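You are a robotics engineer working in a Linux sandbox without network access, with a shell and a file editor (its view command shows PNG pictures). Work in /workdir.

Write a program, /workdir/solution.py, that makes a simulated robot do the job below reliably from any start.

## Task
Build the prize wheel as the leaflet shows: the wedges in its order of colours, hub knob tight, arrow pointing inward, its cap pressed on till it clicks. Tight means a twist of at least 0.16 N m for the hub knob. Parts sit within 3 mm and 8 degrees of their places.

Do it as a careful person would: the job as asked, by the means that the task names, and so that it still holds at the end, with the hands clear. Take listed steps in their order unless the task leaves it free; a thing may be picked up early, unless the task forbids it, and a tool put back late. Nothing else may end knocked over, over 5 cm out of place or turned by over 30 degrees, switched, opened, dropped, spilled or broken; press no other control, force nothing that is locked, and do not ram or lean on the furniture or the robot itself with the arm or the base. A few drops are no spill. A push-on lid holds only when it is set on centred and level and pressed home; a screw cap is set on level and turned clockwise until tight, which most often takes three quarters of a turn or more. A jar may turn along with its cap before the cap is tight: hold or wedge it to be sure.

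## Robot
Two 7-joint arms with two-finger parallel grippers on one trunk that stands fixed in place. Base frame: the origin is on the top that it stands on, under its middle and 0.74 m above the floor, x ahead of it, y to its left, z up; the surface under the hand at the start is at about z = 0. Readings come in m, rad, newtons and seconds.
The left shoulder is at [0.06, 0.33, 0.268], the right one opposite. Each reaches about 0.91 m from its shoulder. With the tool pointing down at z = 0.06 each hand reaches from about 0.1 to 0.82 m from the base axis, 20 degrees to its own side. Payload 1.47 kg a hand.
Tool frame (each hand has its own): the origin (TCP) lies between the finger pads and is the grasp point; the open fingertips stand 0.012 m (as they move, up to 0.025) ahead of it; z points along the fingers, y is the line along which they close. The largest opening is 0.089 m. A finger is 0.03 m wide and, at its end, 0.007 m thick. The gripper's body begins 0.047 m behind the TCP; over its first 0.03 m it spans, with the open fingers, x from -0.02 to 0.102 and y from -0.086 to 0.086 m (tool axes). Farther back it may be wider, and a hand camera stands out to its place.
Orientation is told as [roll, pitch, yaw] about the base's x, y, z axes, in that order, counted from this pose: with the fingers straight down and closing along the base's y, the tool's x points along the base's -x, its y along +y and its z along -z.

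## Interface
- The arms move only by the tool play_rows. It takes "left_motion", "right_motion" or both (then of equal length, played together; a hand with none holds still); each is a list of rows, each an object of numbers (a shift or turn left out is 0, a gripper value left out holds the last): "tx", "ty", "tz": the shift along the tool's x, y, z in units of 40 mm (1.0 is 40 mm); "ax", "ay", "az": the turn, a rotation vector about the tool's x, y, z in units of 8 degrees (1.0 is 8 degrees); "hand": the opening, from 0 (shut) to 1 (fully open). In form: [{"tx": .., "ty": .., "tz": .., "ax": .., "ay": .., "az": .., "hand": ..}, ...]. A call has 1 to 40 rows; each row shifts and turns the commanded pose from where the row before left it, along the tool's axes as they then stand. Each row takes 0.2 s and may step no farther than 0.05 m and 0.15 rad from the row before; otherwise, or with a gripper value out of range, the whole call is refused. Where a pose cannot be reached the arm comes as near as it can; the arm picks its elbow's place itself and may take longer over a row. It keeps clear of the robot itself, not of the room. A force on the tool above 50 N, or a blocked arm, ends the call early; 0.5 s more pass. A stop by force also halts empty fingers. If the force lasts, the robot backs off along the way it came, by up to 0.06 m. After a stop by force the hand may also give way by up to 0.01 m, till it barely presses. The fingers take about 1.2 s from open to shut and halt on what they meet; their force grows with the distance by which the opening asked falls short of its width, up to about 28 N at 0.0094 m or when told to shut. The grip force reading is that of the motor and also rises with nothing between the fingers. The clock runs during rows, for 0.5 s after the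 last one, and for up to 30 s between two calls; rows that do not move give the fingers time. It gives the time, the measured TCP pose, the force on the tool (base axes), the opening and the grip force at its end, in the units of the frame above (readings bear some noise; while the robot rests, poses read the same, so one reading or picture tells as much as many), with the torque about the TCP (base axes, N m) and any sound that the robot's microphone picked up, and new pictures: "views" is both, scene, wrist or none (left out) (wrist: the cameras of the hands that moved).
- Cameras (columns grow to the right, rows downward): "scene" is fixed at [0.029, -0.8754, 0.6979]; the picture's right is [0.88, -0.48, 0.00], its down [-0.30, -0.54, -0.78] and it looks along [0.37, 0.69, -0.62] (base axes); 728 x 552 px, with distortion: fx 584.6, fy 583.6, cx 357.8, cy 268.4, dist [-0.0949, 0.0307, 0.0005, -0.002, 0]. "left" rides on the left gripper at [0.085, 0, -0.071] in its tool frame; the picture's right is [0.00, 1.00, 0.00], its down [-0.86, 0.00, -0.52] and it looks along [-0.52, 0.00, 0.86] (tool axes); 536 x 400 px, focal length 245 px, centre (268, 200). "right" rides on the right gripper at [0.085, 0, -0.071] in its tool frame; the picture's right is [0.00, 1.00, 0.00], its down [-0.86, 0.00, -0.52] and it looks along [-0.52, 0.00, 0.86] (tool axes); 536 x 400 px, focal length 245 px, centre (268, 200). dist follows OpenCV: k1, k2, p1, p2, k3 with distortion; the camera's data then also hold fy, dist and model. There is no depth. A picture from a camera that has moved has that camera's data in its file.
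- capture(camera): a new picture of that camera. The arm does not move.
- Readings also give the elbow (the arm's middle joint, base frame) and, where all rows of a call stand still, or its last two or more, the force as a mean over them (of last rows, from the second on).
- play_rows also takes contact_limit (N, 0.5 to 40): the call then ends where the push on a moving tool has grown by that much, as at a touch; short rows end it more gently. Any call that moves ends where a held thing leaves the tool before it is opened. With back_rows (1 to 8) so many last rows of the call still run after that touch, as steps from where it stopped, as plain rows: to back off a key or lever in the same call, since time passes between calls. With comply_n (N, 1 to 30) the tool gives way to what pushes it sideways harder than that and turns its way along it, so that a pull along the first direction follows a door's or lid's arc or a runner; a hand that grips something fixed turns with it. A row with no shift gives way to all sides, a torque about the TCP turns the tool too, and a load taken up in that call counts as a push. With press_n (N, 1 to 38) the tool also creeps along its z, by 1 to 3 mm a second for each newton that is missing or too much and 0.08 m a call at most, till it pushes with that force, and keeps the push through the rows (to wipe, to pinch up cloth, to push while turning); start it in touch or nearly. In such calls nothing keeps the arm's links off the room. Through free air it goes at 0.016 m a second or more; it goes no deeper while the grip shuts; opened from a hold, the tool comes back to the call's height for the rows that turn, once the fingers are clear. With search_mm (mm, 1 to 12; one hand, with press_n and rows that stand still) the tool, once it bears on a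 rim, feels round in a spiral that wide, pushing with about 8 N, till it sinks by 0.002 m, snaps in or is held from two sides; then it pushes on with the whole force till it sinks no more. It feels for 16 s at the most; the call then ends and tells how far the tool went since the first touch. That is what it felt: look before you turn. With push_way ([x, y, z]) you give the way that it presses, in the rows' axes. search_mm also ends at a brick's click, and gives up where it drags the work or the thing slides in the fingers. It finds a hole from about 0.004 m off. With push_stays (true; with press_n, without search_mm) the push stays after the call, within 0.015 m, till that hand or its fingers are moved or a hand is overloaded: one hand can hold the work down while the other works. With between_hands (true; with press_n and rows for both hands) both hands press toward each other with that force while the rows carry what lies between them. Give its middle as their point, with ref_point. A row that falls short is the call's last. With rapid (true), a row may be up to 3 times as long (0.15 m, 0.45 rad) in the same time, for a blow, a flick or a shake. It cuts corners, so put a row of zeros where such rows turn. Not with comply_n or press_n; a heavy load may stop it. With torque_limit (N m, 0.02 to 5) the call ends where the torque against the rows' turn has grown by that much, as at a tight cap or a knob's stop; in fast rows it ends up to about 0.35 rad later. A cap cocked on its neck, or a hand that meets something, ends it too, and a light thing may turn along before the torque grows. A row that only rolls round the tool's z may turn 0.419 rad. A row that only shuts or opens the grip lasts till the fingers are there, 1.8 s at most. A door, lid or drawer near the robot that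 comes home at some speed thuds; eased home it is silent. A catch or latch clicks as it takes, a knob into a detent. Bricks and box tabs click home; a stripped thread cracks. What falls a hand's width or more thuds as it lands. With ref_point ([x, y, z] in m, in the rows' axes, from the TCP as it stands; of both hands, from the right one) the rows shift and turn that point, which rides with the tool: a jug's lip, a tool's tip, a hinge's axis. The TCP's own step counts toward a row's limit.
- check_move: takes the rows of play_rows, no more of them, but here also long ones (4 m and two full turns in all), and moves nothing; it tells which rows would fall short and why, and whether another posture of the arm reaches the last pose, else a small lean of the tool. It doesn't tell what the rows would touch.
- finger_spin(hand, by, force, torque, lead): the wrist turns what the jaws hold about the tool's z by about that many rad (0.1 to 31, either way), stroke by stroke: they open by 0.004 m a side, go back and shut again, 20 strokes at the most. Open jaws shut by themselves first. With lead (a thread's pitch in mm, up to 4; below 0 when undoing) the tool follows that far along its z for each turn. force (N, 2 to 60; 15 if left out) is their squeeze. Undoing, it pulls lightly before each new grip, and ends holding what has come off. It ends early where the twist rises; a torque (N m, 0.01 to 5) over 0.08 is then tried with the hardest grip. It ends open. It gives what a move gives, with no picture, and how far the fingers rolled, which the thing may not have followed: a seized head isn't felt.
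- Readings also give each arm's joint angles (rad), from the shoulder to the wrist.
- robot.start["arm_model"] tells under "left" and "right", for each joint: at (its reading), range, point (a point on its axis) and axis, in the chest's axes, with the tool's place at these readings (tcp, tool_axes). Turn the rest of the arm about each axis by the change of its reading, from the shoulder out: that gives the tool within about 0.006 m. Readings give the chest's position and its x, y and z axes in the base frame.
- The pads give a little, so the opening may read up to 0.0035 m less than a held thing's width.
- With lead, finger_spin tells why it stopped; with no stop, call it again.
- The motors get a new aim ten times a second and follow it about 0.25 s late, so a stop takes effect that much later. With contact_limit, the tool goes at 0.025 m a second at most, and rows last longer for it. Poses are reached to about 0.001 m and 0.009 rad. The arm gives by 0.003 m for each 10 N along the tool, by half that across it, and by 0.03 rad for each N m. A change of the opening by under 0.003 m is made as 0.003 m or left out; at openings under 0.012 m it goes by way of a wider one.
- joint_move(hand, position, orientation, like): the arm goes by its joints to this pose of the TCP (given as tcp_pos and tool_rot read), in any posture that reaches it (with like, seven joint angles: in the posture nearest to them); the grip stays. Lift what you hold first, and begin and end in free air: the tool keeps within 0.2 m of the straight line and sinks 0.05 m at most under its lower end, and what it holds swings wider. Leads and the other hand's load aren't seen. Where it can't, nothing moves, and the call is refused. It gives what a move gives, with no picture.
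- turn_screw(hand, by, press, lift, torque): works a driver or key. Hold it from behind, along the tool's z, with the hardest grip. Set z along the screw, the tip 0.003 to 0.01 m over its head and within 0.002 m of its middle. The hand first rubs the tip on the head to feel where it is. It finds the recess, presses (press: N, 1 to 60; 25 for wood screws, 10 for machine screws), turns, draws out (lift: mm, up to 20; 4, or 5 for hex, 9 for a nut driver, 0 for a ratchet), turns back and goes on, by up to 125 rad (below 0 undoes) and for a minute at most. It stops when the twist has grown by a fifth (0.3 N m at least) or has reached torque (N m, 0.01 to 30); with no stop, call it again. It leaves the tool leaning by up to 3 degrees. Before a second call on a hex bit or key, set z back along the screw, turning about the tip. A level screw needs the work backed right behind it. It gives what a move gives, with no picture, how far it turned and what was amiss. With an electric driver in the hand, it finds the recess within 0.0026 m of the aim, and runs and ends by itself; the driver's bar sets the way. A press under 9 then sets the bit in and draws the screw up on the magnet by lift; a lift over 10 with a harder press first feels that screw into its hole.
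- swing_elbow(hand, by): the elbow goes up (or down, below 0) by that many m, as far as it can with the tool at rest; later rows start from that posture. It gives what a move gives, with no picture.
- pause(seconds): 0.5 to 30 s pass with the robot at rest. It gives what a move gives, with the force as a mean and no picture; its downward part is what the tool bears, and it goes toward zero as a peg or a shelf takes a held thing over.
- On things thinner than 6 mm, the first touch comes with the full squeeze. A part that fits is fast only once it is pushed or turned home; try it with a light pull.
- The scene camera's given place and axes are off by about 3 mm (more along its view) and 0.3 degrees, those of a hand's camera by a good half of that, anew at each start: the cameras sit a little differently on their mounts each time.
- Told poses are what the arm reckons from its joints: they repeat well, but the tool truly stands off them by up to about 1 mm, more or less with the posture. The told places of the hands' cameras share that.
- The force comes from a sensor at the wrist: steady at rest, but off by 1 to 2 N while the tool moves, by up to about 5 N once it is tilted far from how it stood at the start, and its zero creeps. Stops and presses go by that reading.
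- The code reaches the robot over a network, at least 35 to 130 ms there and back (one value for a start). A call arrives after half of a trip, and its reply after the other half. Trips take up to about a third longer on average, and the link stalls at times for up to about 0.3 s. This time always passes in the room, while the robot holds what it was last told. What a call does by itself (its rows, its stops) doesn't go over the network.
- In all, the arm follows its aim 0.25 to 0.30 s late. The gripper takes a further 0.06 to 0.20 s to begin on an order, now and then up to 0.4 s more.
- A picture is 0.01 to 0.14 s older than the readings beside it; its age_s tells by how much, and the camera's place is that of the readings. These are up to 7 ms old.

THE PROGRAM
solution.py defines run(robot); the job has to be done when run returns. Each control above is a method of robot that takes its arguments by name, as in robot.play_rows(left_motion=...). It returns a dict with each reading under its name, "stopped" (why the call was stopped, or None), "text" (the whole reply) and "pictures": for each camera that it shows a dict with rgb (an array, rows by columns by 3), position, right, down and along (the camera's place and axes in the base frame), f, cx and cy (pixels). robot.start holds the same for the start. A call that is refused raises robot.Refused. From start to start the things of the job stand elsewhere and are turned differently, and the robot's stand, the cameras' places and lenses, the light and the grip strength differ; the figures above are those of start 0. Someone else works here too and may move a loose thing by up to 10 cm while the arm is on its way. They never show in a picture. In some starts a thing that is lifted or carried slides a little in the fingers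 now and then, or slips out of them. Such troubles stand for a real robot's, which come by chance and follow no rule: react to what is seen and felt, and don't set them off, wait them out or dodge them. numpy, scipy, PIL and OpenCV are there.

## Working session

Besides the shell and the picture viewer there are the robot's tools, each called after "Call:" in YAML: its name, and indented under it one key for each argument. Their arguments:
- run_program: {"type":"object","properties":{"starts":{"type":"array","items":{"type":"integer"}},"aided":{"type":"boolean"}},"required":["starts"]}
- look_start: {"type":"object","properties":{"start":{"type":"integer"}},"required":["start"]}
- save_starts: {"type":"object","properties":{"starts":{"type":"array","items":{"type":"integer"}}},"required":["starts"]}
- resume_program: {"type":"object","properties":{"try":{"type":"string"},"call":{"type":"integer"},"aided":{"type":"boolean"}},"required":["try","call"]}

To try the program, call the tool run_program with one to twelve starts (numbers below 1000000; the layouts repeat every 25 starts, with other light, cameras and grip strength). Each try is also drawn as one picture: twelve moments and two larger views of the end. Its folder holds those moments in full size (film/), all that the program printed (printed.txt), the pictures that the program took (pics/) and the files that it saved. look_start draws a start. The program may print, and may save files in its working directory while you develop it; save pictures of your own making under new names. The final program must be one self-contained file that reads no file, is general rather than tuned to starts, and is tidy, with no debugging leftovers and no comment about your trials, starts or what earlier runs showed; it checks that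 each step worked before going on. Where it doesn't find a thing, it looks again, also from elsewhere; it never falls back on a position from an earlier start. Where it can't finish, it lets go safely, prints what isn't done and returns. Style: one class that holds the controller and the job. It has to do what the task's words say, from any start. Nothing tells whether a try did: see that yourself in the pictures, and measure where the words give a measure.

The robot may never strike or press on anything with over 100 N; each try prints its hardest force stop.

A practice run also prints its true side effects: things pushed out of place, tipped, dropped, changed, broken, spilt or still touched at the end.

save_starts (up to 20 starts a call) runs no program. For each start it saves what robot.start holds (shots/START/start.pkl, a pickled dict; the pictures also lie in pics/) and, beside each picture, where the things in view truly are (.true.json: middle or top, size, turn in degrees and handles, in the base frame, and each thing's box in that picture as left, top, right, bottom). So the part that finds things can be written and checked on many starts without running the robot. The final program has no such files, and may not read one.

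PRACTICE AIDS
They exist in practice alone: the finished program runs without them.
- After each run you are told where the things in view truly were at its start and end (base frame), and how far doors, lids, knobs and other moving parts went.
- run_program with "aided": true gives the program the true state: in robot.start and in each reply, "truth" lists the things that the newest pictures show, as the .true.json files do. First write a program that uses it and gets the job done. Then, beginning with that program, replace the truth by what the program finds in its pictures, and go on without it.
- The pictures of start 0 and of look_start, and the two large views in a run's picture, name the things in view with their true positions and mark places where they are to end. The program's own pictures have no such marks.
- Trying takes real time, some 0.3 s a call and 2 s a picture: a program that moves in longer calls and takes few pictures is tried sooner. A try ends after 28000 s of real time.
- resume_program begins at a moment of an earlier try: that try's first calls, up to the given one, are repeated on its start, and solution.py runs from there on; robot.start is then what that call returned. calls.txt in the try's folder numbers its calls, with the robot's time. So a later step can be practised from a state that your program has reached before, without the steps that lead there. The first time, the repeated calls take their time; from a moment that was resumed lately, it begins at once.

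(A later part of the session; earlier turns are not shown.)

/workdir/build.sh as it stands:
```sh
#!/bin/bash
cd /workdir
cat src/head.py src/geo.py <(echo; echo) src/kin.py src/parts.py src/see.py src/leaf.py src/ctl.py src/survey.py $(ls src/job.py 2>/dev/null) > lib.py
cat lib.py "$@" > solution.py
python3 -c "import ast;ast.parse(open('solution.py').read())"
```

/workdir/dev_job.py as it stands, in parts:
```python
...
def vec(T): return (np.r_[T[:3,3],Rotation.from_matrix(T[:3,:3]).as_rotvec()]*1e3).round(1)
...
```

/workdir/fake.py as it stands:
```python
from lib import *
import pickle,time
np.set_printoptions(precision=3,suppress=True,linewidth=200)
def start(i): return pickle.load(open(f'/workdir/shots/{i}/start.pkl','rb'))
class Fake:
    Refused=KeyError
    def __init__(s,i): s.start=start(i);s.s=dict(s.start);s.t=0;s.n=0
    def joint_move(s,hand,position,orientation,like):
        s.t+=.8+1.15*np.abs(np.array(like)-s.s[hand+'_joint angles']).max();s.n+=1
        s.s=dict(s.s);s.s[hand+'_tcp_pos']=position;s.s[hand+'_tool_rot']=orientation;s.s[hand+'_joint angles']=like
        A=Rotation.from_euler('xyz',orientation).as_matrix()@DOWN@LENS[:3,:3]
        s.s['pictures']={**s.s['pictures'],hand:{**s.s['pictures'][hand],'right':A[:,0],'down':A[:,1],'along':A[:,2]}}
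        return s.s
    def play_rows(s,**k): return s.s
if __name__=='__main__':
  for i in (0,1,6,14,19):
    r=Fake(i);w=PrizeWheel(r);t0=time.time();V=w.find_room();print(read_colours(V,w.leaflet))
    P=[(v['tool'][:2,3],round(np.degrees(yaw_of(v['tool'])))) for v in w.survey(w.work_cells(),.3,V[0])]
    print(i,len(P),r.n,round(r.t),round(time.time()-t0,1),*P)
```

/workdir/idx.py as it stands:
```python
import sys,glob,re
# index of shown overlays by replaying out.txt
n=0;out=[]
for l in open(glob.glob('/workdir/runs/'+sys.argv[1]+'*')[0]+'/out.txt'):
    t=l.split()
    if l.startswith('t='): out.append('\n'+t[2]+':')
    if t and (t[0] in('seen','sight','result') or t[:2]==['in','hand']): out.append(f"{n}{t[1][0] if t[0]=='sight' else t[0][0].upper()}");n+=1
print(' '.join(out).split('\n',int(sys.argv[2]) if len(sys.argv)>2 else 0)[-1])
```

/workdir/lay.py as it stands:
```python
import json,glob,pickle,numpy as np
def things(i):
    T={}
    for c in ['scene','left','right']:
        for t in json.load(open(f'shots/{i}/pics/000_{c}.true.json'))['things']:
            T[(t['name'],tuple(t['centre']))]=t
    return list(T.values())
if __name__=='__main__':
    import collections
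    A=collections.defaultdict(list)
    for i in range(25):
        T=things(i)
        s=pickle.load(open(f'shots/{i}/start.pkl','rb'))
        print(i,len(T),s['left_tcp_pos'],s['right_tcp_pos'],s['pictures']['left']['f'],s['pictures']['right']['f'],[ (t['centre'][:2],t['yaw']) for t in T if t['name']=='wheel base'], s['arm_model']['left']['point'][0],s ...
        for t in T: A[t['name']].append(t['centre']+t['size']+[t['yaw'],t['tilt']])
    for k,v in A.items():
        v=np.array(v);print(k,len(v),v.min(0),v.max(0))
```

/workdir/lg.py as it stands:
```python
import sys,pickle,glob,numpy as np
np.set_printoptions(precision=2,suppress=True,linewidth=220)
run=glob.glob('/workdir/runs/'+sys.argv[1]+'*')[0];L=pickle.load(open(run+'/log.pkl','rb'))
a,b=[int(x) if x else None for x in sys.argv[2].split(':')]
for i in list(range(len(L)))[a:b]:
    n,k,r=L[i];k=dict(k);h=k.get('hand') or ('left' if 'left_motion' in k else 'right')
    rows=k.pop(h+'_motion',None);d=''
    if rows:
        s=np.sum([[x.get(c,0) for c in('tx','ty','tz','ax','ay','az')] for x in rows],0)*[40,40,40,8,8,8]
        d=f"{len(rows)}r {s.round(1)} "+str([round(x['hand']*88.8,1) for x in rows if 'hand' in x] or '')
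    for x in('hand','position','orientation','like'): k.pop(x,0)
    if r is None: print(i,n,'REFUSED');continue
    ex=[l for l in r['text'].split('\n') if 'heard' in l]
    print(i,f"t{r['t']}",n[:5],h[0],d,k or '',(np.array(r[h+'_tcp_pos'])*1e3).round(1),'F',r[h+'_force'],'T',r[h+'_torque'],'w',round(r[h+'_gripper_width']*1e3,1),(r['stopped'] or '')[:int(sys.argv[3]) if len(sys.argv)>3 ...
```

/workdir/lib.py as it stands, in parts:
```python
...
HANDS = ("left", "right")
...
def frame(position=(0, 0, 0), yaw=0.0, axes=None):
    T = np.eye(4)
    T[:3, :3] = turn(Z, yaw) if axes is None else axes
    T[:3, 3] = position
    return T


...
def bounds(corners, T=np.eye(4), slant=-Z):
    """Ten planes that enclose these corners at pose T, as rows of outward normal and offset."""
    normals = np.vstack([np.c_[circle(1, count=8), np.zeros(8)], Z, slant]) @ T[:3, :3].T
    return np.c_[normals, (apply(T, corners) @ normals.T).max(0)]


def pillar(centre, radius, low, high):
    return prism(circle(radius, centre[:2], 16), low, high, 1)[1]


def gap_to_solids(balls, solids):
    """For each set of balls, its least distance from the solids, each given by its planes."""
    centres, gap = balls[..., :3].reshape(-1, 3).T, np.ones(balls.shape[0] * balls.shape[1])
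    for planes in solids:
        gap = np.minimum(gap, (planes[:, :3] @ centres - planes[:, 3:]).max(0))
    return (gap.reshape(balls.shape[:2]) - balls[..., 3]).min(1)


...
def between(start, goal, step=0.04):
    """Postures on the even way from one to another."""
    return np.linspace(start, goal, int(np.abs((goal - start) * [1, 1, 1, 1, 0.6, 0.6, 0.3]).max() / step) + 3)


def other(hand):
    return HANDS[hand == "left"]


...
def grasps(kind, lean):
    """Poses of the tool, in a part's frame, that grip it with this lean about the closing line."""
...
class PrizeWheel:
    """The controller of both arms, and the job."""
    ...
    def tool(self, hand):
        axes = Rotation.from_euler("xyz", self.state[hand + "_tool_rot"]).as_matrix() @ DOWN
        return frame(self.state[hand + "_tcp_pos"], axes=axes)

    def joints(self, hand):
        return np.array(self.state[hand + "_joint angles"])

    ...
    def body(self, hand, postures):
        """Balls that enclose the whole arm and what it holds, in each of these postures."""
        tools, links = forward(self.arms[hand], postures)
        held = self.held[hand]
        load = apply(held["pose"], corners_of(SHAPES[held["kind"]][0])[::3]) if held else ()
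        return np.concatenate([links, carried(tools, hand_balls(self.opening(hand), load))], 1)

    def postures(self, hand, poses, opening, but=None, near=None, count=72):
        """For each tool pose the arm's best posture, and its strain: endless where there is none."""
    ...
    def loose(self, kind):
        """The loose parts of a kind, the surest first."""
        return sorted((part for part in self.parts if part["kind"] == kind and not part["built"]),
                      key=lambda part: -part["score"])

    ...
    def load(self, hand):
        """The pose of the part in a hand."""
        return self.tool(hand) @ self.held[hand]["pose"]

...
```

```bash
cd /workdir && for r in 26 38 55 35; do grep -A22 ' post ' runs/020_start$r/out.txt | grep -v 'fits\|stock' | grep -B30 -m1 'arrow' | sed 's/  */ /g' | cut -c1-150 | grep 'post\|socket\|lower\|firmly\|push\|in hand'; done; python idx.py 020_start57 | tail -c 1500
```

```text
t=688.9 c295 post left 2.24 direct lean -0.35 yaw 0.0
 in hand 0.94 [-0. 0.1 0.2 -2.8 0.8 20.5] 0.016 
socket votes [0.18, 0.04, 0.14, 0.33]
socket votes [0.19, 0.06, 0.16, 0.32]
socket votes [0.2, 0.25, 0.15, 0.23]
socket votes [0.17, 0.12, 0.2, 0.26]
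socket votes [0.17, 0.84, 0.2, 0.21]
t=765.5 c342 post left 2.29 direct lean -0.35 yaw 0.0
 in hand 0.96 [ 0.3 0. -0.1 -0.6 0.3 5.2] 0.016 
 socket 0.85 [-0. 0. -0.1 0. -0. 0.1] 114
 in hand 0.93 [-0.1 -0.1 0. -1.9 0.5 15.7] 0.016 
 lower 0 [ 0.9 0.6 18. -0. -5.2 -8. ] [-0.5, -0.2, 0.3] [0.01, -0.02, 0.0] stopped in row 6
 in hand 1.0 [ 0.3 0. 0.1 -0.6 0.6 10.7] 0.016 
 firmly [ 1.2 0.5 18. -0.6 -4.6 2.8] [-0.5, -0.2, 0.5] 
 in hand 0.98 [-0.4 -0. 0.1 -0.6 0.8 -9.5] 0.016 
 lower 1 [ 1.2 -0. 0.2 2.6 -0.9 1.7] [-2.0, -2.5, 0.6] [-0.03, 0.09, 0.0] stopped in row 1
t=628.7 c261 post right 0.13 direct lean 0.0 yaw -1.57
 in hand 0.81 [-0.1 0.4 0. -0.5 -0.2 2.6] 0.0161 
 socket 0.94 [-0. 0. -0. 0. 0. 0.8] 114
 in hand 0.76 [-0.2 -0.6 -0. -0.2 1.4 -8.5] 0.0161 
 lower 0 [-0.1 0.6 16.8 -2.5 -2.8 3.8] [1.1, 1.0, 0.1] [-0.02, 0.07, -0.01] stopped in row 6
 in hand 0.51 [ 0.1 0.6 0. -0.3 0.2 0.5] 0.0161 
 firmly [ 0.6 1.3 -0.3 -2.8 -2.6 6.3] [0.2, 1.7, 7.5] 
t=629.0 c269 post left 0.09 direct lean 0.0 yaw -3.14
 in hand 0.94 [ 0.2 0. 0. 0.2 -0.4 -1.2] 0.0159 
 socket 0.89 [-0.1 -0. -0. -0. -0. 4.2] 114
 in hand 0.96 [ 0. -0. -0. 0.1 -0.3 1.5] 0.0159 
 lower 0 [ 0.5 -0.1 17.6 -1.6 -1.8 2.1] [-0.3, 0.2, -0.1] [0.02, -0.09, 0.0] stopped in row 5
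 in hand 0.57 [-0.3 -0. 0. 0.1 -0. 1.6] 0.0159 
 firmly [ 0. 0.2 -0.1 -3.5 -1.7 3.7] [-3.2, 2.7, 7.7] 
t=640.5 c259 post left 0.12 direct lean 0.0 yaw -1.57
 in hand 0.88 [ -0.1 0.1 0. -0.5 1.7 -10.1] 0.0159 
 socket 0.97 [ 0. -0. -0. -0. 0. 0.3] 114
 in hand 0.96 [-0. -0.1 -0. -0.4 0.8 -4.4] 0.0159 
 lower 0 [ 0.5 0.5 17.4 -3. -0.5 -0.1] [-0.5, 0.4, 0.1] [0.07, -0.07, -0.02] stopped in row 6
 in hand 0.88 [-0.1 0.3 0. -0.3 0.5 1.2] 0.0159 
 firmly [ 0.4 0.9 17.3 -3.2 0. 1.1] [-0.8, 0.9, 0.5] 
 in hand 0.91 [ 0. -0.2 0. -0.7 -0. 4.7] 0.0159 
 lower 1 [ 0.6 0.2 17.3 3.1 -1.9 -3.2] [-0.3, 0.1, -0.1] [0.07, -0.05, -0.02] stopped in row 6
 in hand 0.49 [-0.1 0.2 -0. -0.1 -0.1 1.1] 0.0159 
 firmly [ 0.5 0.6 -0.4 3. -2. -2.1] [-2.5, 1.7, 5.8] 

bearing: 0S 1I 2b 3I 4b 5I 6b 
disc: 7b 8S 9I 10I 11d 
red: 12S 13I 14d 15I 16d 17d 
purple: 18S 19I 20d 21I 22d 23d 
yellow: 24S 25I 26d 27I 28d 29d 
teal: 30S 31I 32d 33I 34d 35d 
red: 36S 37I 38d 39I 40d 41d 
purple: 42S 43I 44d 45I 46d 47d 
yellow: 48S 49I 50d 51I 52d 53d 
teal: 54S 55I 56d 57I 58d 59d 
ring: 60S 61I 62d 63I 64d 65d 
spacer: 66S 67I 68d 69I 70d 71d 
knob: 72S 73I 74d 75I 76d 77d 
post: 78S 79I 80b 81I 82I 83b 
arrow: 84S 85I 86b 87I 88I 89I 90I 91I 92I 93I 94I 95I 96I 97I 98I 99I 100I 101I 102I 103I 
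arrow: 104S 105I 106b 107I 108I 109I 110I 111I 112I 113I 114I 115I 116I 117I 118I 119I 120I 121I 122I 123I 
arrow: 124S 125I 126b 127I 128b 
cap: 129S 130I 131b 132I 133I 134b
```

```bash
cd /workdir && cat sh2.py | head -20; python - <<'E'
import pickle,cv2,numpy as np
S=pickle.load(open('runs/020_start57/shown.pkl','rb'));print(len(S))
E
python sh2.py 4 320 020_start57:80,81,84,87,88,108,109,129
```

```text
import sys,pickle,cv2,numpy as np,glob
# sh2.py cols px RUN:i,j,k RUN:a-b ...
cols,px=int(sys.argv[1]),int(sys.argv[2]);ims=[]
for a in sys.argv[3:]:
    run,idx=a.split(':');S=pickle.load(open(glob.glob('/workdir/runs/'+run+'*')[0]+'/shown.pkl','rb'))
    for x in idx.split(','):
        for i in (range(int(x.split('~')[0]),int(x.split('~')[1])+1) if '~' in x else [int(x)]): ims.append(cv2.resize(cv2.imdecode(S[i],1),(px,px),interpolation=cv2.INTER_AREA))
while len(ims)%cols: ims.append(ims[0]*0)
cv2.imwrite('/workdir/tmp/a.png',np.vstack([np.hstack(ims[j:j+cols]) for j in range(0,len(ims),cols)]))
140
```

View /workdir/tmp/a.png

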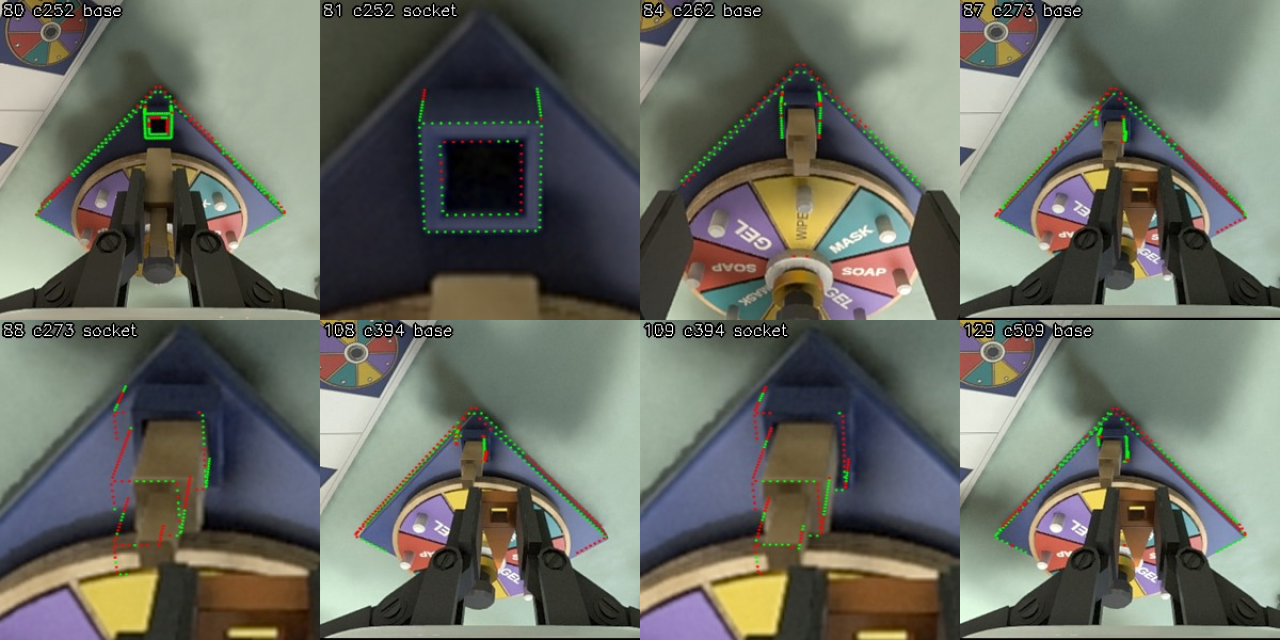

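```bash
cd /workdir && ls runs/020_start38/self*.pkl | sort -V | tail -2; cat > dev_x2.py <<'E'
def long_rows(w,hand,goal):
    c=inv(w.tool(hand))@goal;spin=Rotation.from_matrix(c[:3,:3]).as_rotvec()
    return [dict(zip(("tx","ty","tz","ax","ay","az"),map(float,np.r_[c[:3,3]/.04,np.degrees(spin)/8])))]
def build(w):
    part=w.loose('arrow')[0];print(vec(part['pose']),w.joints('left'),w.joints('right'))
    for hand in HANDS:
        for name,extra in (('across',np.eye(4)),('along',frame([.02,0,0],np.pi/2))):
            for lean in (0,-.2,.2,-.4,.35,-.6,-.8):
                for j,g in enumerate(grasps('arrow',lean)):
                    G=part['pose']@extra@g
                    r=w.robot.check_move(**{hand+'_motion':long_rows(w,hand,G)})
                    q,c=w.postures(hand,G[None],.042 if name=='across' else .08,part,count=180)
                    print(hand,name,lean,j,c.round(1),'|',r['text'].replace('\n',' ')[:420])
PrizeWheel.build=build
E
./build.sh dev_job.py dev_x2.py
```

```text
runs/020_start38/self260.pkl
runs/020_start38/self278.pkl
```

Call:
resume_program:
  try: "020_start38"
  call: 278

```text
start 38: the program ran to its end; ended at 670 s after 56 calls; force stops 0; side effects: none; picture: runs/021_start38/film.png
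truly, at the start (base frame, m): wheel base middle [0.398, -0.216, 0.042], turned -89.0 degrees; thrust bearing middle [0.196, -0.289, 0.006], turned -47.0 degrees; wheel disc middle [0.428, -0.481, 0.015], turned -81.0 degrees; teal wedge middle [0.445, -0.023, 0.013], turned -90.0 degrees; yellow wedge middle [0.194, 0.287, 0.013], turned -163.0 degrees; purple wedge middle [0.505, 0.077, 0.013], turned 3.0 degrees; red wedge middle [0.141, -0.009, 0.013], turned 88.0 degrees; teal wedge middle [0.583, 0.218, 0.013], turned 96.0 degrees; yellow wedge middle [0.204, -0.13, 0.013], turned 63.0 degrees; purple wedge middle [0.317, 0.099, 0.013], turned 161.0 degrees; red wedge middle [0.341, 0.219, 0.013], turned 138.0 degrees; keeper ring middle [0.413, -0.652, 0.006], turned -90.0 degrees; brass spacer middle [0.209, -0.671, 0.005], turned -169.0 degrees; pointer post middle [0.507, -0.005, 0.037], turned -74.0 degrees; pointer arrow middle [0.126, -0.41, 0.005], turned 43.0 degrees; hub knob middle [0.606, -0.742, 0.014], turned -72.0 degrees
truly, at the end (base frame, m): wheel base middle [0.397, -0.212, 0.042], turned -89.0 degrees; thrust bearing middle [0.397, -0.212, 0.026], turned -1.0 degrees; wheel disc middle [0.397, -0.213, 0.047], turned -47.0 degrees; teal wedge middle [0.395, -0.273, 0.051], turned -91.0 degrees; yellow wedge middle [0.355, -0.168, 0.051], turned 134.0 degrees; purple wedge middle [0.457, -0.215, 0.051], turned -2.0 degrees; red wedge middle [0.352, -0.254, 0.051], turned -136.0 degrees; teal wedge middle [0.399, -0.153, 0.051], turned 89.0 degrees; yellow wedge middle [0.438, -0.257, 0.051], turned -47.0 degrees; purple wedge middle [0.336, -0.211, 0.051], turned 179.0 degrees; red wedge middle [0.441, -0.171, 0.051], turned 43.0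 degrees; keeper ring middle [0.397, -0.213, 0.052], turned -2.0 degrees; brass spacer middle [0.397, -0.213, 0.067], turned -148.0 degrees; pointer post middle [0.498, -0.312, 0.057], turned -134.0 degrees; pointer arrow middle [0.126, -0.41, 0.005], turned 43.0 degrees; hub knob middle [0.397, -0.212, 0.087], turned 42.0 degrees
resumed (np.float64(0.0003316624790355369), '/workdir/runs/020_start38/self278.pkl')
wall 44 cpu 3 built 15 ulder); short by 0.169 m and 0.698 rad; no clear posture reaches the last pose from here)
```

```bash
cd /workdir && head -3 runs/021_start38/out.txt | cut -c1-600; python - <<'E'
import re
for l in open('/workdir/runs/021_start38/out.txt').read().split('\n')[1:]:
    if not l: continue
    a,b=l.split('|',1);b=b.replace('checked, nothing moved','').replace('the last pose','LP').replace('would fall short','SHORT').replace('no clear posture reaches LP from here','NONE').replace('the robot itself','SELF')
    print(a,b[-135:])
E
```

```text
[  140.6  -396.7    -0.     -0.      0.  -2395.9] [ 0.403 -0.099 -0.099  1.857 -0.01   1.384  0.01 ] [-0.787  0.026  0.834  2.302 -0.04   0.822  2.407]
left across 0 0 [inf] | left hand would fall short: row 1 (row 1: the arm would meet the other arm; short by 0.171 m and 0.227 rad; no clear posture reaches the last pose from here)
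left across 0 1 [inf] | left hand would fall short: row 1 (row 1: the arm would meet the other arm; short by 0.175 m and 0.489 rad; no clear posture reaches the last pose from here)
left across 0 0 [inf]   left hand SHORT: row 1 (row 1: the arm would meet the other arm; short by 0.171 m and 0.227 rad; NONE)
left across 0 1 [inf]   left hand SHORT: row 1 (row 1: the arm would meet the other arm; short by 0.175 m and 0.489 rad; NONE)
left across -0.2 0 [inf]   left hand SHORT: row 1 (row 1: the arm would meet the other arm; short by 0.21 m and 0.297 rad; NONE)
left across -0.2 1 [inf]   left hand SHORT: row 1 (row 1: the arm would meet the other arm; short by 0.136 m and 0.384 rad; NONE)
left across 0.2 0 [inf]   left hand SHORT: row 1 (row 1: the arm would meet the other arm; short by 0.13 m and 0.192 rad; NONE)
left across 0.2 1 [inf]   left hand SHORT: row 1 (row 1: the arm would meet the other arm; short by 0.205 m and 0.576 rad; NONE)
left across -0.4 0 [inf]   left hand SHORT: row 1 (row 1: the arm would meet the other arm; short by 0.254 m and 0.367 rad; NONE)
left across -0.4 1 [inf]   left hand SHORT: row 1 (row 1: the arm would meet the robot's body; short by 0.105 m and 0.297 rad; NONE)
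left across 0.35 0 [inf]   left hand SHORT: row 1 (row 1: the arm would meet the other arm; short by 0.092 m and 0.14 rad; NONE)
left across 0.35 1 [inf]   left hand SHORT: row 1 (row 1: the arm would meet the other arm; short by 0.231 m and 0.646 rad; NONE)
left across -0.6 0 [inf]   left hand SHORT: row 1 (row 1: the arm would meet the other arm; short by 0.288 m and 0.454 rad; NONE)
left across -0.6 1 [inf]   left hand SHORT: row 1 (row 1: the arm would meet the robot's body; short by 0.099 m and 0.279 rad; NONE)
left across -0.8 0 [inf]   left hand SHORT: row 1 (row 1: the arm would meet the other arm; short by 0.318 m and 0.541 rad; NONE)
left across -0.8 1 [inf]   left hand SHORT: row 1 (row 1: the arm would meet the robot's body; short by 0.091 m and 0.262 rad; NONE)
left along 0 0 [inf]   left hand SHORT: row 1 (row 1: the arm would meet the other arm; short by 0.197 m and 0.663 rad; NONE)
left along 0 1 [inf]   left hand SHORT: row 1 (row 1: the arm would meet the other arm; short by 0.194 m and 0.14 rad; NONE)
left along -0.2 0 [inf]   left hand SHORT: row 1 (row 1: the arm would meet the other arm; short by 0.195 m and 0.663 rad; NONE)
left along -0.2 1 [inf]   left hand SHORT: row 1 (row 1: the arm would meet the other arm; short by 0.22 m and 0.157 rad; NONE)
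left along 0.2 0 [inf]   left hand SHORT: row 1 (row 1: the arm would meet the other arm; short by 0.195 m and 0.663 rad; NONE)
left along 0.2 1 [inf]   left hand SHORT: row 1 (row 1: the arm would meet the other arm; short by 0.156 m and 0.122 rad; NONE)
left along -0.4 0 [inf]   left hand SHORT: row 1 (row 1: the arm would meet the other arm; short by 0.179 m and 0.611 rad; NONE)
left along -0.4 1 [inf]   left hand SHORT: row 1 (row 1: the arm would meet the other arm; short by 0.23 m and 0.192 rad; NONE)
left along 0.35 0 [inf]   left hand SHORT: row 1 (row 1: the arm would meet the other arm; short by 0.191 m and 0.646 rad; NONE)
left along 0.35 1 [inf]   left hand SHORT: row 1 (row 1: the arm would meet the other arm; short by 0.147 m and 0.122 rad; NONE)
left along -0.6 0 [inf]   left hand SHORT: row 1 (row 1: the arm is stretched; short by 0.23 m and 0.785 rad; NONE)
left along -0.6 1 [inf]   left hand SHORT: row 1 (row 1: the arm would meet the other arm; short by 0.226 m and 0.227 rad; NONE)
left along -0.8 0 [inf]   left hand SHORT: row 1 (row 1: the arm is stretched; short by 0.285 m and 0.977 rad; NONE)
left along -0.8 1 [inf]   left hand SHORT: row 1 (row 1: the arm would meet the other arm; short by 0.216 m and 0.279 rad; NONE)
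right across 0 0 [inf]   right hand SHORT: row 1 (row 1: joint 2, 4 at its end (1 is at the shoulder); short by 0.087 m and 0.698 rad; NONE)
right across 0 1 [inf]   right hand SHORT: row 1 (row 1: joint 4 at its end (1 is at the shoulder); short by 0.091 m and 0.0 rad; NONE)
right across -0.2 0 [inf]   right hand SHORT: row 1 (row 1: the arm would meet the robot's body; short by 0.144 m and 1.169 rad; NONE)
right across -0.2 1 [inf]   right hand SHORT: row 1 (row 1: joint 4 at its end (1 is at the shoulder); short by 0.066 m and 0.035 rad; NONE)
right across 0.2 0 [inf]   right hand SHORT: row 1 (row 1: joint 2, 4 at its end (1 is at the shoulder); short by 0.047 m and 0.384 rad; NONE)
right across 0.2 1 [inf]   right hand SHORT: row 1 (row 1: joint 4 at its end (1 is at the shoulder); short by 0.113 m and 0.07 rad; NONE)
right across -0.4 0 [inf]   right hand SHORT: row 1 (row 1: the arm would meet the robot's body; short by 0.183 m and 1.466 rad; NONE)
right across -0.4 1 [inf]   right hand SHORT: row 1 (row 1: the arm would meet the robot's body; short by 0.052 m and 0.052 rad; NONE)
right across 0.35 0 [inf]   right hand SHORT: row 1 (row 1: the arm would meet the robot's body; short by 0.041 m and 0.332 rad; NONE)
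right across 0.35 1 [inf]   right hand SHORT: row 1 (row 1: the arm would meet the robot's body; short by 0.142 m and 0.122 rad; NONE)
right across -0.6 0 [inf]   right hand SHORT: row 1 (row 1: the arm would meet the robot's body; short by 0.208 m and 1.641 rad; NONE)
right across -0.6 1 [inf]   right hand SHORT: row 1 (row 1: the arm would meet the robot's body; short by 0.045 m and 0.07 rad; NONE)
right across -0.8 0 [inf]   right hand SHORT: row 1 (row 1: joint 4 at its end (1 is at the shoulder); short by 0.224 m and 1.745 rad; NONE)
right across -0.8 1 [inf]   right hand SHORT: row 1 (row 1: the arm would meet the robot's body; short by 0.042 m and 0.087 rad; NONE)
right along 0 0 [inf]   right hand SHORT: row 1 (row 1: the arm would meet the robot's body; short by 0.145 m and 0.611 rad; NONE)
right along 0 1 [inf]  is at the shoulder); short by 0.105 m and 0.401 rad; NONE; it does with the tool turned by [0.017, 0.524, 0.0] rad about the base axes)
right along -0.2 0 [inf]  et the robot's body; short by 0.117 m and 0.489 rad; NONE; it does with the tool turned by [0.384, 0.349, 0.0] rad about the base axes)
right along -0.2 1 [inf]   is at the shoulder); short by 0.13 m and 0.506 rad; NONE; it does with the tool turned by [0.384, 0.349, 0.0] rad about the base axes)
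right along 0.2 0 [inf]   right hand SHORT: row 1 (row 1: the arm would meet the robot's body; short by 0.169 m and 0.698 rad; NONE)
right along 0.2 1 [inf]  t the robot's body; short by 0.05 m and 0.192 rad; NONE; it does with the tool turned by [0.017, 0.262, 0.035] rad about the base axes)
right along -0.4 0 [inf]  t the robot's body; short by 0.069 m and 0.297 rad; NONE; it does with the tool turned by [0.035, 0.506, 0.14] rad about the base axes)
right along -0.4 1 [inf]   right hand SHORT: row 1 (row 1: joint 4 at its end (1 is at the shoulder); short by 0.151 m and 0.576 rad; NONE)
right along 0.35 0 [inf]   right hand SHORT: row 1 (row 1: the arm would meet the robot's body; short by 0.2 m and 0.838 rad; NONE)
right along 0.35 1 [3.1]   every row is in reach
right along -0.6 0 [2.3]  t the robot's body; short by 0.01 m and 0.035 rad; NONE; it does with the tool turned by [0.035, 0.244, 0.105] rad about the base axes)
right along -0.6 1 [inf]   right hand SHORT: row 1 (row 1: the arm would meet the robot's body; short by 0.164 m and 0.646 rad; NONE)
right along -0.8 0 [0.8]   every row is in reach
right along -0.8 1 [inf]   right hand SHORT: row 1 (row 1: joint 4 at its end (1 is at the shoulder); short by 0.169 m and 0.698 rad; NONE)
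```

```bash
cd /workdir && sed -n '20,40p;74,82p;104,134p;176,186p' runs/020_start26/out.txt | sed 's/  */ /g' | cut -c1-150; python lg.py 020_start26 120:130 60 | cut -c1-200
```

```text
 push [1.1 0.7 4.6] -1.0 [1.6, -3.0, 16.2] 0.0229 
 push [ 0.3 -0.3 0.4] -1.0 [1.1, -2.6, 16.9] 0.0229 
 push [1.1 0.3 0. ] -1.0 [-2.6, 2.9, 30.4] 0.0239 
STOPPED 35 play_rows stopped in row 3 (right hand): the held thing left the tool; the commanded pose is now the measured one
 sight base 0.83 [ 0. 0.1 0.2 0.3 -0. -0.4] 0.1
t=60.5 c36 disc right 1.5 direct lean 0.0 yaw -2.36
 sight base 0.77 [-0.5 -1.2 -0.5 -0.2 -0.1 -0.8] -0.4
 seen 0.88 [ 0.5 -0.9 -0.1 -0. -0. -0.4]
 at grasp 0.06 [ 381.4 -692.3 -0.2 -0. -0. 57.7] [ 1.3 0. 0.4 -2. 5. 6.9] 
t=75.1 c44 disc right 1.38 direct lean 0.0 yaw -2.36
 sight base 0.89 [-0.3 0.6 0.2 -0.1 0.4 -0.4] -0.3
 seen 0.13 [ 3.8 -0.2 0. 0. 0. -22.5]
t=82.3 c48 disc right 1.4 direct lean 0.0 yaw -2.36
 sight base 0.74 [ 0.3 -0.6 0. 0.1 -0.5 1.1] -0.2
 seen 0.9 [-0.3 -0. -0.2 -0. -0. -0.4]
 at grasp 0.72 [ 433.1 -668.5 -0.2 -0. -0. 53.3] [-0. 0.4 0.1 -7. -4. 4.5] 
 fits [0.7 0.8] [ 0.4 -0.4 -1.6 0.6 1.1 5.2] [ 0.2 -0.1 -2.2 -1.5 -1.7 4.5]
 in hand 0.7 [ 0.4 -0.4 -1.6 0.6 1.1 5.2] 0.0328 SLID
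 fits [0.84 0.87] [ 0. 0.2 -0.4 -0.7 -3.1 -1.5] [-0.1 0.2 -0.5 -1. -2.8 -1.2]
 in hand 0.84 [ 0. 0.2 -0.4 -0.7 -3.1 -1.5] 0.0328 
 lower 0 [-0.1 0.6 0.8 3.8 -8.2 2.7] [-0.2, -0.1, -1.3] [0.02, -0.01, 0.01] stopped in row 2
 sight disc 0.81 [ 0. 0.6 0.1 -0.1 -0.4 -17.6] 31.7
t=209.5 c117 teal left 1.2 direct lean 0.0 yaw 0.39
 seen 0.8 [ 0.9 -0.4 -0. -0. -0. 1. ]
 at grasp 0.89 [ 466.3 34.9 0.2 0. 0. -1830.2] [-0.4 -0.5 1.1 -0. 1. 2.1] 
STOPPED 123 play_rows stopped in row 5 (left hand): the held thing left the tool; the commanded pose is now the measured one
 LOST teal [ 466.9 34.9 130.7 -2817. -1389.7 -1.4] 
t=225.8 c127 teal right 1.59 direct lean 0.0 yaw 0.39
 seen 0.9 [ 0.5 0.7 -0. 0. -0. 4.4]
 at grasp 0.94 [ 313.5 -192.3 0.1 0. -0. -548.1] [ 0.4 0.7 -0.2 2. -5. 5.2] 
 at grasp 0.83 [ 600. -68.5 -0.2 0. -0. 2885.4] [ 0.4 -0.2 0.3 0. 2. -0.1] 
 fits [0.88 0.92] [-0.3 -0. 0. -0.4 0.3 -0.9] [ -0.4 -0.2 -0.4 -24.4 16.5 0.1]
 in hand 0.88 [-0.3 -0. 0. -0.4 0.3 -0.9] 0.0121 
 sight disc 0.91 [-0.1 0.2 0.1 -0. 0.1 0.6] 32.0
 fits [0.59 0.79] [-0.5 0.2 0. 0.2 -0.1 1.5] [ -0.3 0. 1.9 106.4 -30.5 -0.8]
 in hand 0.79 [ -0.3 0. 1.9 106.4 -30.5 -0.8] 0.0121 SLID
 sight disc 0.84 [ 0. 0.1 0.2 -0.2 0.3 -0.2] 32.2
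 lower 0 [ 0.1 -0.2 1.9 -0.7 1.4 -0.6] [-0.8, -0.5, 0.4] [0.09, -0.06, 0.03] stopped in row 7
 sight disc 0.88 [-0.2 -0.5 -0.4 0.5 -0.3 8.2] 31.8
t=319.2 c176 yellow right 1.4 direct lean 0.0 yaw 0.39
 seen 0.77 [-0.4 -0.3 -0.1 -0. -0. 0.5]
 at grasp 0.94 [ 156.9 92.9 -0.1 -0. -0. -1382.8] [-0.3 0.5 -1. 3. -3. 2.5] 
 fits [0.72 0.77] [-0.2 0.1 0. 0.2 0.1 -5. ] [ -2.2 0.8 -0.1 62.3 144.8 -39.7]
 in hand 0.77 [ -2.2 0.8 -0.1 62.3 144.8 -39.7] 0.0121 SLID
 sight disc 0.78 [-0. 0.1 0.2 0.1 0. 1.4] 32.0
 fits [0.65 0.91] [-0.1 -0. -0. 0.2 -0.4 -9.3] [ 1.8 -0.5 0.7 -57.1 -160.8 44.6]
 in hand 0.91 [ 1.8 -0.5 0.7 -57.1 -160.8 44.6] 0.0121 SLID
 sight disc 0.69 [-0.2 0.5 0.1 -0.2 0.2 -0.4] 32.0
 lower 0 [-0.1 0.2 2.3 4.3 -2.1 -4.6] [-1.0, -0.2, 0.1] [0.14, -0.01, 0.04] stopped in row 7
 fits [0.76 0.86] [-0.3 0. 0.1 0.3 0.4 16.7] [-0.7 0.4 0.6 18. 42.5 4. ]
 in hand 0.76 [-0.3 0. 0.1 0.3 0.4 16.7] 0.0121 
 sight disc 0.66 [ 0.1 -0.4 0.3 0.1 -0.1 -4.3] 32.4
 lower 1 [ 0.2 -0.5 0.8 -4.4 0. 7.5] [-0.8, -0.6, -0.5] [0.13, -0.07, 0.03] stopped in row 8
 sight disc 0.79 [-0.1 -0.1 -0.2 0.1 -0.2 -0.5] 32.2
 looked for teal []
 looked for teal [np.float64(0.85)]
t=361.1 c201 teal right 1.32 direct lean 0.0 yaw 0.0
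 seen 1.0 [-0.5 -0. -0.2 0. -0. 1.1]
 at grasp 0.99 [ 460.9 40.7 -0.2 0. -0. -1865.3] [ 0.3 0.5 0. -2. 2. 0.7] 
 fits [0.88 0.86] [-0.1 -0. 0.2 0. -0.2 1.1] [-0.1 -0. 0.4 0.8 -6.7 1. ]
 in hand 0.88 [-0.1 -0. 0.2 0. -0.2 1.1] 0.0121 
t=459.4 c258 knob right 4.15 RELAY lean -0.2 yaw -0.39
 seen 0.82 [ 1.1 -0.9 0. 0. -0. -0. ]
 at grasp 0.71 [ 677.4 -712.4 0.1 0. -0. -0. ] [ 0.5 -0.1 1. -1.1 1. 4.6] 
 fits [0.68 0.69] [ 1. 0.5 0.1 0.1 -0.1 -0. ] [-0. 0. 1.5 0.2 -0.2 -0. ]
 in hand 0.69 [-0. 0. 1.5 0.2 -0.2 -0. ] 0.0356 SLID
 put down [ 457.6 -555.7 1.3 -1.8 -0.9 784.6]
t=495.2 c274 knob right 0.05 direct lean 0.0 yaw -0.39
 seen 0.84 [ 0. 0.3 -0. -0. 0. -0. ]
 at grasp 0.66 [ 457.5 -555.2 0.1 0. -0. 784.6] [-0.1 0.4 -0.6 2. 2. -0.7] 
 fits [0.75 0.72] [ 0.2 0.1 0. 0. -0.1 0. ] [-0. -0. 0.3 0. -0.1 -0. ]
 in hand 0.75 [ 0.2 0.1 0. 0. -0.1 0. ] 0.0356 
120 t216.4 play_ l 5r [-0.2 -0.7 23.9  0.3  0.2 -0. ]  {'contact_limit': 5, 'views': 'wrist'} [465.6  34.9  35. ] F [-0.3, -0.2, 0.4] T [0.03, -0.05, -0.01] w 36.4 
121 t217.2 play_ l 1r [ 0.4  0.5 -1.1  0.  -0.1 -0.1]   [466.7  35.5  36. ] F [-0.3, 0.0, -0.2] T [0.0, -0.02, -0.01] w 36.4 
122 t218.8 play_ l 1r [0 0 0 0 0 0] [0.0]  [466.8  35.5  36.2] F [-0.4, -0.1, 0.0] T [0.03, -0.02, 0.0] w 12.1 
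123 t220.6 play_ l 5r [  0.1   0.  -94.5  -0.   -0.    0. ]   [467.   34.8 131. ] F [-0.1, -0.3, 0.0] T [0.05, -0.01, 0.0] w 0.0 stopped in row 5 (left hand): the held thing left the tool; 
124 t222.2 play_ l 5r [0 0 0 0 0 0]   [466.9  34.9 130.7] F [-0.2, -0.2, 0.0] T [0.03, -0.01, 0.0] w 0.0 
125 t223.8 play_ l 5r [  0.  -0. -40.  -0.  -0.   0.]   [467.1  34.7 170.9] F [-0.3, -0.1, 0.3] T [0.01, -0.06, 0.0] w 0.0 
126 t225.8 play_ l 1r [0 0 0 0 0 0] [88.8]  [467.1  34.6 171.1] F [-0.3, -0.2, 0.3] T [0.04, -0.05, 0.0] w 88.7 
127 t228.7 joint r   [ 312.7 -191.9  130.4] F [-0.8, -0.3, 0.6] T [0.06, -0.09, 0.02] w 88.7 
128 t229.4 play_ r 1r [0 0 0 0 0 0]  {'views': 'wrist'} [ 313.1 -192.   130.6] F [-0.8, -0.4, 0.6] T [0.08, -0.1, 0.01] w 88.7 
129 t230.9 play_ r 4r [-0.1  0.6 71.6  0.1  0.  -0.3] [36.0]  [ 312.8 -192.1   59.1] F [-0.5, -0.3, 0.0] T [0.06, -0.05, 0.01] w 36.4 
```

```bash
cd /workdir && cat > t19.py <<'E'
from ds import *
np.set_printoptions(precision=2,suppress=True,linewidth=200)
R_=[]
for run in sorted(glob.glob('runs/018_*')+glob.glob('runs/02[0-9]_*')):
    L=pickle.load(open(run+'/log.pkl','rb'))
    if L[0][2]['t']>1: continue
    class R: start=L[0][2]
    w=PrizeWheel(R)
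    for i,(n,k,r) in enumerate(L):
        if n=='joint_move':
            h=k['hand'];q=np.array(k['like']);Q=between(w.joints(h),q,.1);B=w.body(h,Q);O=w.body(other(h),w.joints(other(h)))[0]
            D=norm(B[:,:,None,:3]-O[:,:3],axis=-1)-B[:,:,None,3]-O[:,3];a=np.unravel_index(D.argmin(),D.shape)
            col=gap_to_solids(B,[bounds(pillar(w.arms[other(h)]['shoulder'],.06,0,.33))]).min()
            mid=(norm(B[...,:2],axis=-1)-B[...,3]+np.maximum(B[...,2]-.45,0)).min()
            R_.append((D.min(),col,mid,r is None,run[5:],i,h[0],int(a[0]==len(Q)-1),int(a[1]),int(a[2]),w.joints(other(h)),q))
        if r: w.state=r
for key in range(3):
    print('key',key);last=None
    for x in sorted(R_,key=lambda x:x[key])[:45]:
        if last==(x[3],x[4]): continue
        last=(x[3],x[4]);print(np.array(x[:3])*100,'REF' if x[3] else 'ok',*x[4:10],x[10][:4])
print([ (np.array(x[:3])*100,x[4],x[5]) for x in R_ if x[3]][::3])
E
python t19.py | sed 's/  */ /g'
```

```text
key 0
[ 6.06 26.55 25.42] ok 020_start35 1 l 1 29 18 [ 1.35 -0.67 -0.82 2.25]
[ 6.23 39.72 24.44] ok 020_start38 267 r 0 7 16 [ 0.4 -0.1 -0.1 1.86]
[ 6.27 33.28 21. ] ok 020_start57 263 r 0 13 18 [0.63 0.42 0.07 1.75]
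[ 6.84 28.15 11.17] ok 020_start35 199 r 0 13 16 [ 0.62 -0.08 -0.05 2.41]
[ 6.85 34.81 27.89] ok 018_start27 1 l 0 29 18 [ 1.06 -0.49 -0.41 2.17]
[6.86 3.63 6.81] ok 020_start26 106 l 0 7 5 [-0.58 -0.61 -0.01 2.29]
[7.26 5.13 9.04] REF 020_start35 17 l 1 11 0 [-0.69 -0.62 -0.15 2.3 ]
[ 7.42 43.86 19.54] ok 020_start26 322 r 1 11 7 [0.99 0.34 0.18 1.87]
[7.42 3.98 8.78] REF 020_start55 68 r 1 11 0 [-0.29 -0.61 -0.01 2.3 ]
[ 7.44 46.1 22.88] ok 020_start26 324 r 0 11 7 [0.99 0.34 0.18 1.87]
[ 7.45 33.51 25.81] ok 018_start32 1 r 1 18 29 [ 1.06 -0.42 -0.39 2.03]
[7.55 2.33 7.28] ok 020_start26 117 l 0 6 0 [-0.58 -0.61 -0.01 2.29]
[ 7.74 5.76 12.74] ok 018_start32 17 l 0 11 0 [-1.77 0.38 -0.04 1.26]
[ 7.82 6.59 20.22] ok 018_start30 7 r 1 13 0 [-0.34 -0.55 0.01 2.34]
[7.89 5.64 8.5 ] ok 020_start26 105 l 0 13 0 [-0.58 -0.61 -0.01 2.29]
[ 8.11 6.29 15.01] ok 020_start35 13 l 1 7 5 [-0.69 -0.62 -0.15 2.3 ]
[ 8.14 38.04 24.21] ok 020_start57 251 l 1 7 13 [ 0.3 -0.61 -0. 2.29]
[ 8.17 6.3 15.06] ok 020_start35 15 l 0 7 5 [-0.69 -0.62 -0.15 2.3 ]
[ 8.25 4.85 15.8 ] REF 020_start26 312 l 1 11 0 [-0.7 -0.62 -0.14 2.29]
[8.43 5.13 9.37] ok 020_start35 22 l 1 7 0 [-0.69 -0.62 -0.15 2.3 ]
[8.54 5.24 6.66] ok 020_start33 225 l 0 7 0 [ 0. -0.61 0. 2.29]
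[ 8.56 37.46 24.24] ok 020_start57 270 l 0 18 13 [ 0.79 -0.58 0.02 2.88]
[8.58 3.98 8.66] REF 020_start55 73 r 1 11 0 [-0.29 -0.61 -0.01 2.3 ]
[ 8.63 2.66 10.64] ok 018_start30 178 r 1 7 18 [-0.58 -0.61 -0.01 2.29]
[8.7 4.78 6.67] ok 020_start33 219 l 1 7 0 [ 0. -0.61 -0. 2.3 ]
[8.77 3.74 8.81] ok 018_start30 142 r 1 7 0 [-1.76 0.38 -0.05 1.25]
[ 8.8 6.72 19.82] ok 018_start32 6 r 1 15 0 [-1.76 0.38 -0.05 1.26]
[8.84 3.98 8.99] ok 018_start30 148 r 0 7 0 [-1.76 0.38 -0.05 1.26]
[ 8.85 6.76 20.29] ok 018_start32 8 r 0 15 0 [-1.76 0.38 -0.05 1.26]
[ 8.85 48.92 25.57] ok 020_start35 286 r 0 13 13 [0.7 0.54 0.03 1.57]
key 1
[7.55 2.33 7.28] ok 020_start26 117 l 0 6 0 [-0.58 -0.61 -0.01 2.29]
[ 9.03 2.52 10.07] ok 020_start55 111 r 1 7 18 [-0.57 -0.61 -0.02 2.29]
[ 8.63 2.66 10.64] ok 018_start30 178 r 1 7 18 [-0.58 -0.61 -0.01 2.29]
[10.78 3.18 7.46] ok 018_start29 219 l 0 7 0 [ 0. -0.61 -0. 2.29]
[6.86 3.63 6.81] ok 020_start26 106 l 0 7 5 [-0.58 -0.61 -0.01 2.29]
[10.36 3.67 12.26] ok 020_start35 111 r 1 11 0 [-0.29 -0.61 -0. 2.29]
[8.77 3.74 8.81] ok 018_start30 142 r 1 7 0 [-1.76 0.38 -0.05 1.25]
[8.91 3.89 9.09] ok 020_start55 83 r 0 7 0 [-0.29 -0.61 -0.01 2.3 ]
[ 9.34 3.92 10.97] ok 018_start27 225 l 1 7 0 [-0.29 -0.61 -0.01 2.29]
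[8.84 3.98 8.99] ok 018_start30 148 r 0 7 0 [-1.76 0.38 -0.05 1.26]
[8.58 3.98 8.66] REF 020_start55 73 r 1 11 0 [-0.29 -0.61 -0.01 2.3 ]
[9.01 3.98 8.95] ok 020_start55 77 r 1 7 0 [-0.29 -0.61 -0.01 2.3 ]
[7.42 3.98 8.78] REF 020_start55 68 r 1 11 0 [-0.29 -0.61 -0.01 2.3 ]
[11.08 4.11 11.18] ok 020_start33 187 r 1 11 0 [-0.29 -0.62 -0.01 2.3 ]
[10.31 4.13 12.39] ok 020_start35 117 r 0 11 0 [-0.29 -0.61 -0. 2.29]
[11.17 4.23 14.05] ok 018_start29 161 r 1 7 18 [-0.69 -0.62 -0.15 2.29]
[10.91 4.34 10.99] ok 020_start33 193 r 0 11 0 [-0.29 -0.61 -0.01 2.3 ]
[10.05 4.59 13.94] ok 020_start26 350 l 1 7 29 [-0.28 -0.61 -0.01 2.29]
[8.7 4.78 6.67] ok 020_start33 219 l 1 7 0 [ 0. -0.61 -0. 2.3 ]
[10.2 4.79 14.11] ok 020_start26 365 l 0 7 29 [-0.28 -0.61 -0.01 2.29]
[ 8.86 4.81 10.36] ok 018_start30 188 r 0 7 18 [-0.58 -0.61 -0.01 2.29]
[ 8.25 4.85 15.52] REF 020_start26 310 l 1 11 0 [-0.7 -0.62 -0.14 2.29]
[8.9 4.85 9.66] ok 020_start55 118 r 0 7 18 [-0.57 -0.61 -0.02 2.29]
[10.17 5.04 12.28] ok 018_start29 259 l 1 11 0 [-0.29 -0.61 -0.01 2.29]
[8.43 5.12 9.41] ok 020_start35 28 l 0 7 0 [-0.69 -0.62 -0.15 2.3 ]
[7.26 5.13 9.04] REF 020_start35 17 l 1 11 0 [-0.69 -0.62 -0.15 2.3 ]
[8.97 5.2 9.87] REF 020_start55 76 r 1 11 0 [-0.29 -0.61 -0.01 2.3 ]
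[10.97 5.21 12.27] ok 018_start29 168 r 0 7 18 [-0.69 -0.62 -0.14 2.29]
[8.54 5.24 6.66] ok 020_start33 225 l 0 7 0 [ 0. -0.61 0. 2.29]
[10.73 5.34 13.33] ok 020_start38 18 l 0 11 0 [-0.69 -0.62 -0.14 2.29]
key 2
[14.3 10.6 6.09] ok 018_start27 79 r 0 7 0 [-1.46 0.38 -0.05 1.25]
[8.54 5.24 6.66] ok 020_start33 225 l 0 7 0 [ 0. -0.61 0. 2.29]
[6.86 3.63 6.81] ok 020_start26 106 l 0 7 5 [-0.58 -0.61 -0.01 2.29]
[10.84 3.24 7.26] ok 018_start29 212 l 1 7 0 [ 0. -0.61 -0. 2.29]
[7.55 2.33 7.28] ok 020_start26 117 l 0 6 0 [-0.58 -0.61 -0.01 2.29]
[10.78 3.18 7.46] ok 018_start29 219 l 0 7 0 [ 0. -0.61 -0. 2.29]
[11.79 7.22 7.78] ok 020_start26 176 r 1 7 0 [-0.58 -0.61 -0.02 2.29]
[25.01 22.92 8.45] ok 020_start55 215 l 1 7 0 [ 0. -0.1 -0. 1.86]
[7.89 5.64 8.5 ] ok 020_start26 105 l 0 13 0 [-0.58 -0.61 -0.01 2.29]
[24.99 23.02 8.51] ok 020_start55 224 l 0 7 0 [ 0. -0.1 -0. 1.86]
[15.91 17.34 8.54] ok 020_start38 133 l 0 16 13 [ 0. -0.32 -0.01 2.64]
[8.58 3.98 8.66] REF 020_start55 73 r 1 11 0 [-0.29 -0.61 -0.01 2.3 ]
[8.77 3.74 8.81] ok 018_start30 142 r 1 7 0 [-1.76 0.38 -0.05 1.25]
[9.01 3.98 8.95] ok 020_start55 77 r 1 7 0 [-0.29 -0.61 -0.01 2.3 ]
[8.84 3.98 8.99] ok 018_start30 148 r 0 7 0 [-1.76 0.38 -0.05 1.26]
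[7.26 5.13 9.04] REF 020_start35 17 l 1 11 0 [-0.69 -0.62 -0.15 2.3 ]
[22.2 21.57 9.05] ok 020_start33 22 r 0 11 0 [-0.88 0.21 0.25 1.58]
[8.91 3.89 9.09] ok 020_start55 83 r 0 7 0 [-0.29 -0.61 -0.01 2.3 ]
[15.79 12.62 9.12] ok 020_start38 141 l 0 11 0 [-1.77 0.38 -0.04 1.25]
[29.39 24.89 9.29] ok 020_start33 15 r 0 29 0 [-0.88 0.21 0.25 1.58]
[8.43 5.13 9.37] ok 020_start35 22 l 1 7 0 [-0.69 -0.62 -0.15 2.3 ]
[8.9 4.85 9.66] ok 020_start55 118 r 0 7 18 [-0.57 -0.61 -0.02 2.29]
[8.97 5.2 9.87] REF 020_start55 76 r 1 11 0 [-0.29 -0.61 -0.01 2.3 ]
[12.83 11.09 9.9 ] ok 020_start26 342 l 1 11 0 [-0.57 0.52 -0.04 1.13]
[ 9.03 2.52 10.07] ok 020_start55 111 r 1 7 18 [-0.57 -0.61 -0.02 2.29]
[14.74 8.27 10.15] ok 020_start35 164 r 1 7 0 [-0.29 -0.61 -0.01 2.29]
[ 8.86 4.81 10.36] ok 018_start30 188 r 0 7 18 [-0.58 -0.61 -0.01 2.29]
[18.17 22.85 10.88] ok 018_start29 9 l 0 16 13 [ 0.12 -0.36 -0.14 2.19]
[ 9.64 6.47 10.93] ok 020_start55 74 r 1 11 0 [-0.29 -0.61 -0.01 2.3 ]
[18.7 23.78 10.97] ok 018_start27 167 r 1 7 18 [ 0.08 -0.1 -0.08 1.86]
[(array([33.36, 40.83, 21.29]), '018_start30', 208), (array([ 8.93, 4.85, 13.89]), '020_start26', 307), (array([ 8.25, 4.85, 15.8 ]), '020_start26', 312), (array([7.26, 5.13, 9.04]), '020_start35', 19), (array([32.96, 41.46, 21.42]), '020_start38', 282), (array([32.96, 42.42, 22.93]), '020_start38', 285), (array([33.59, 41.2 , 22.47]), '020_start38', 289), (array([7.42, 3.98, 8.78]), '020_start55', 70), (array([8.58, 3.98, 8.66]), '020_start55', 75)]
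```

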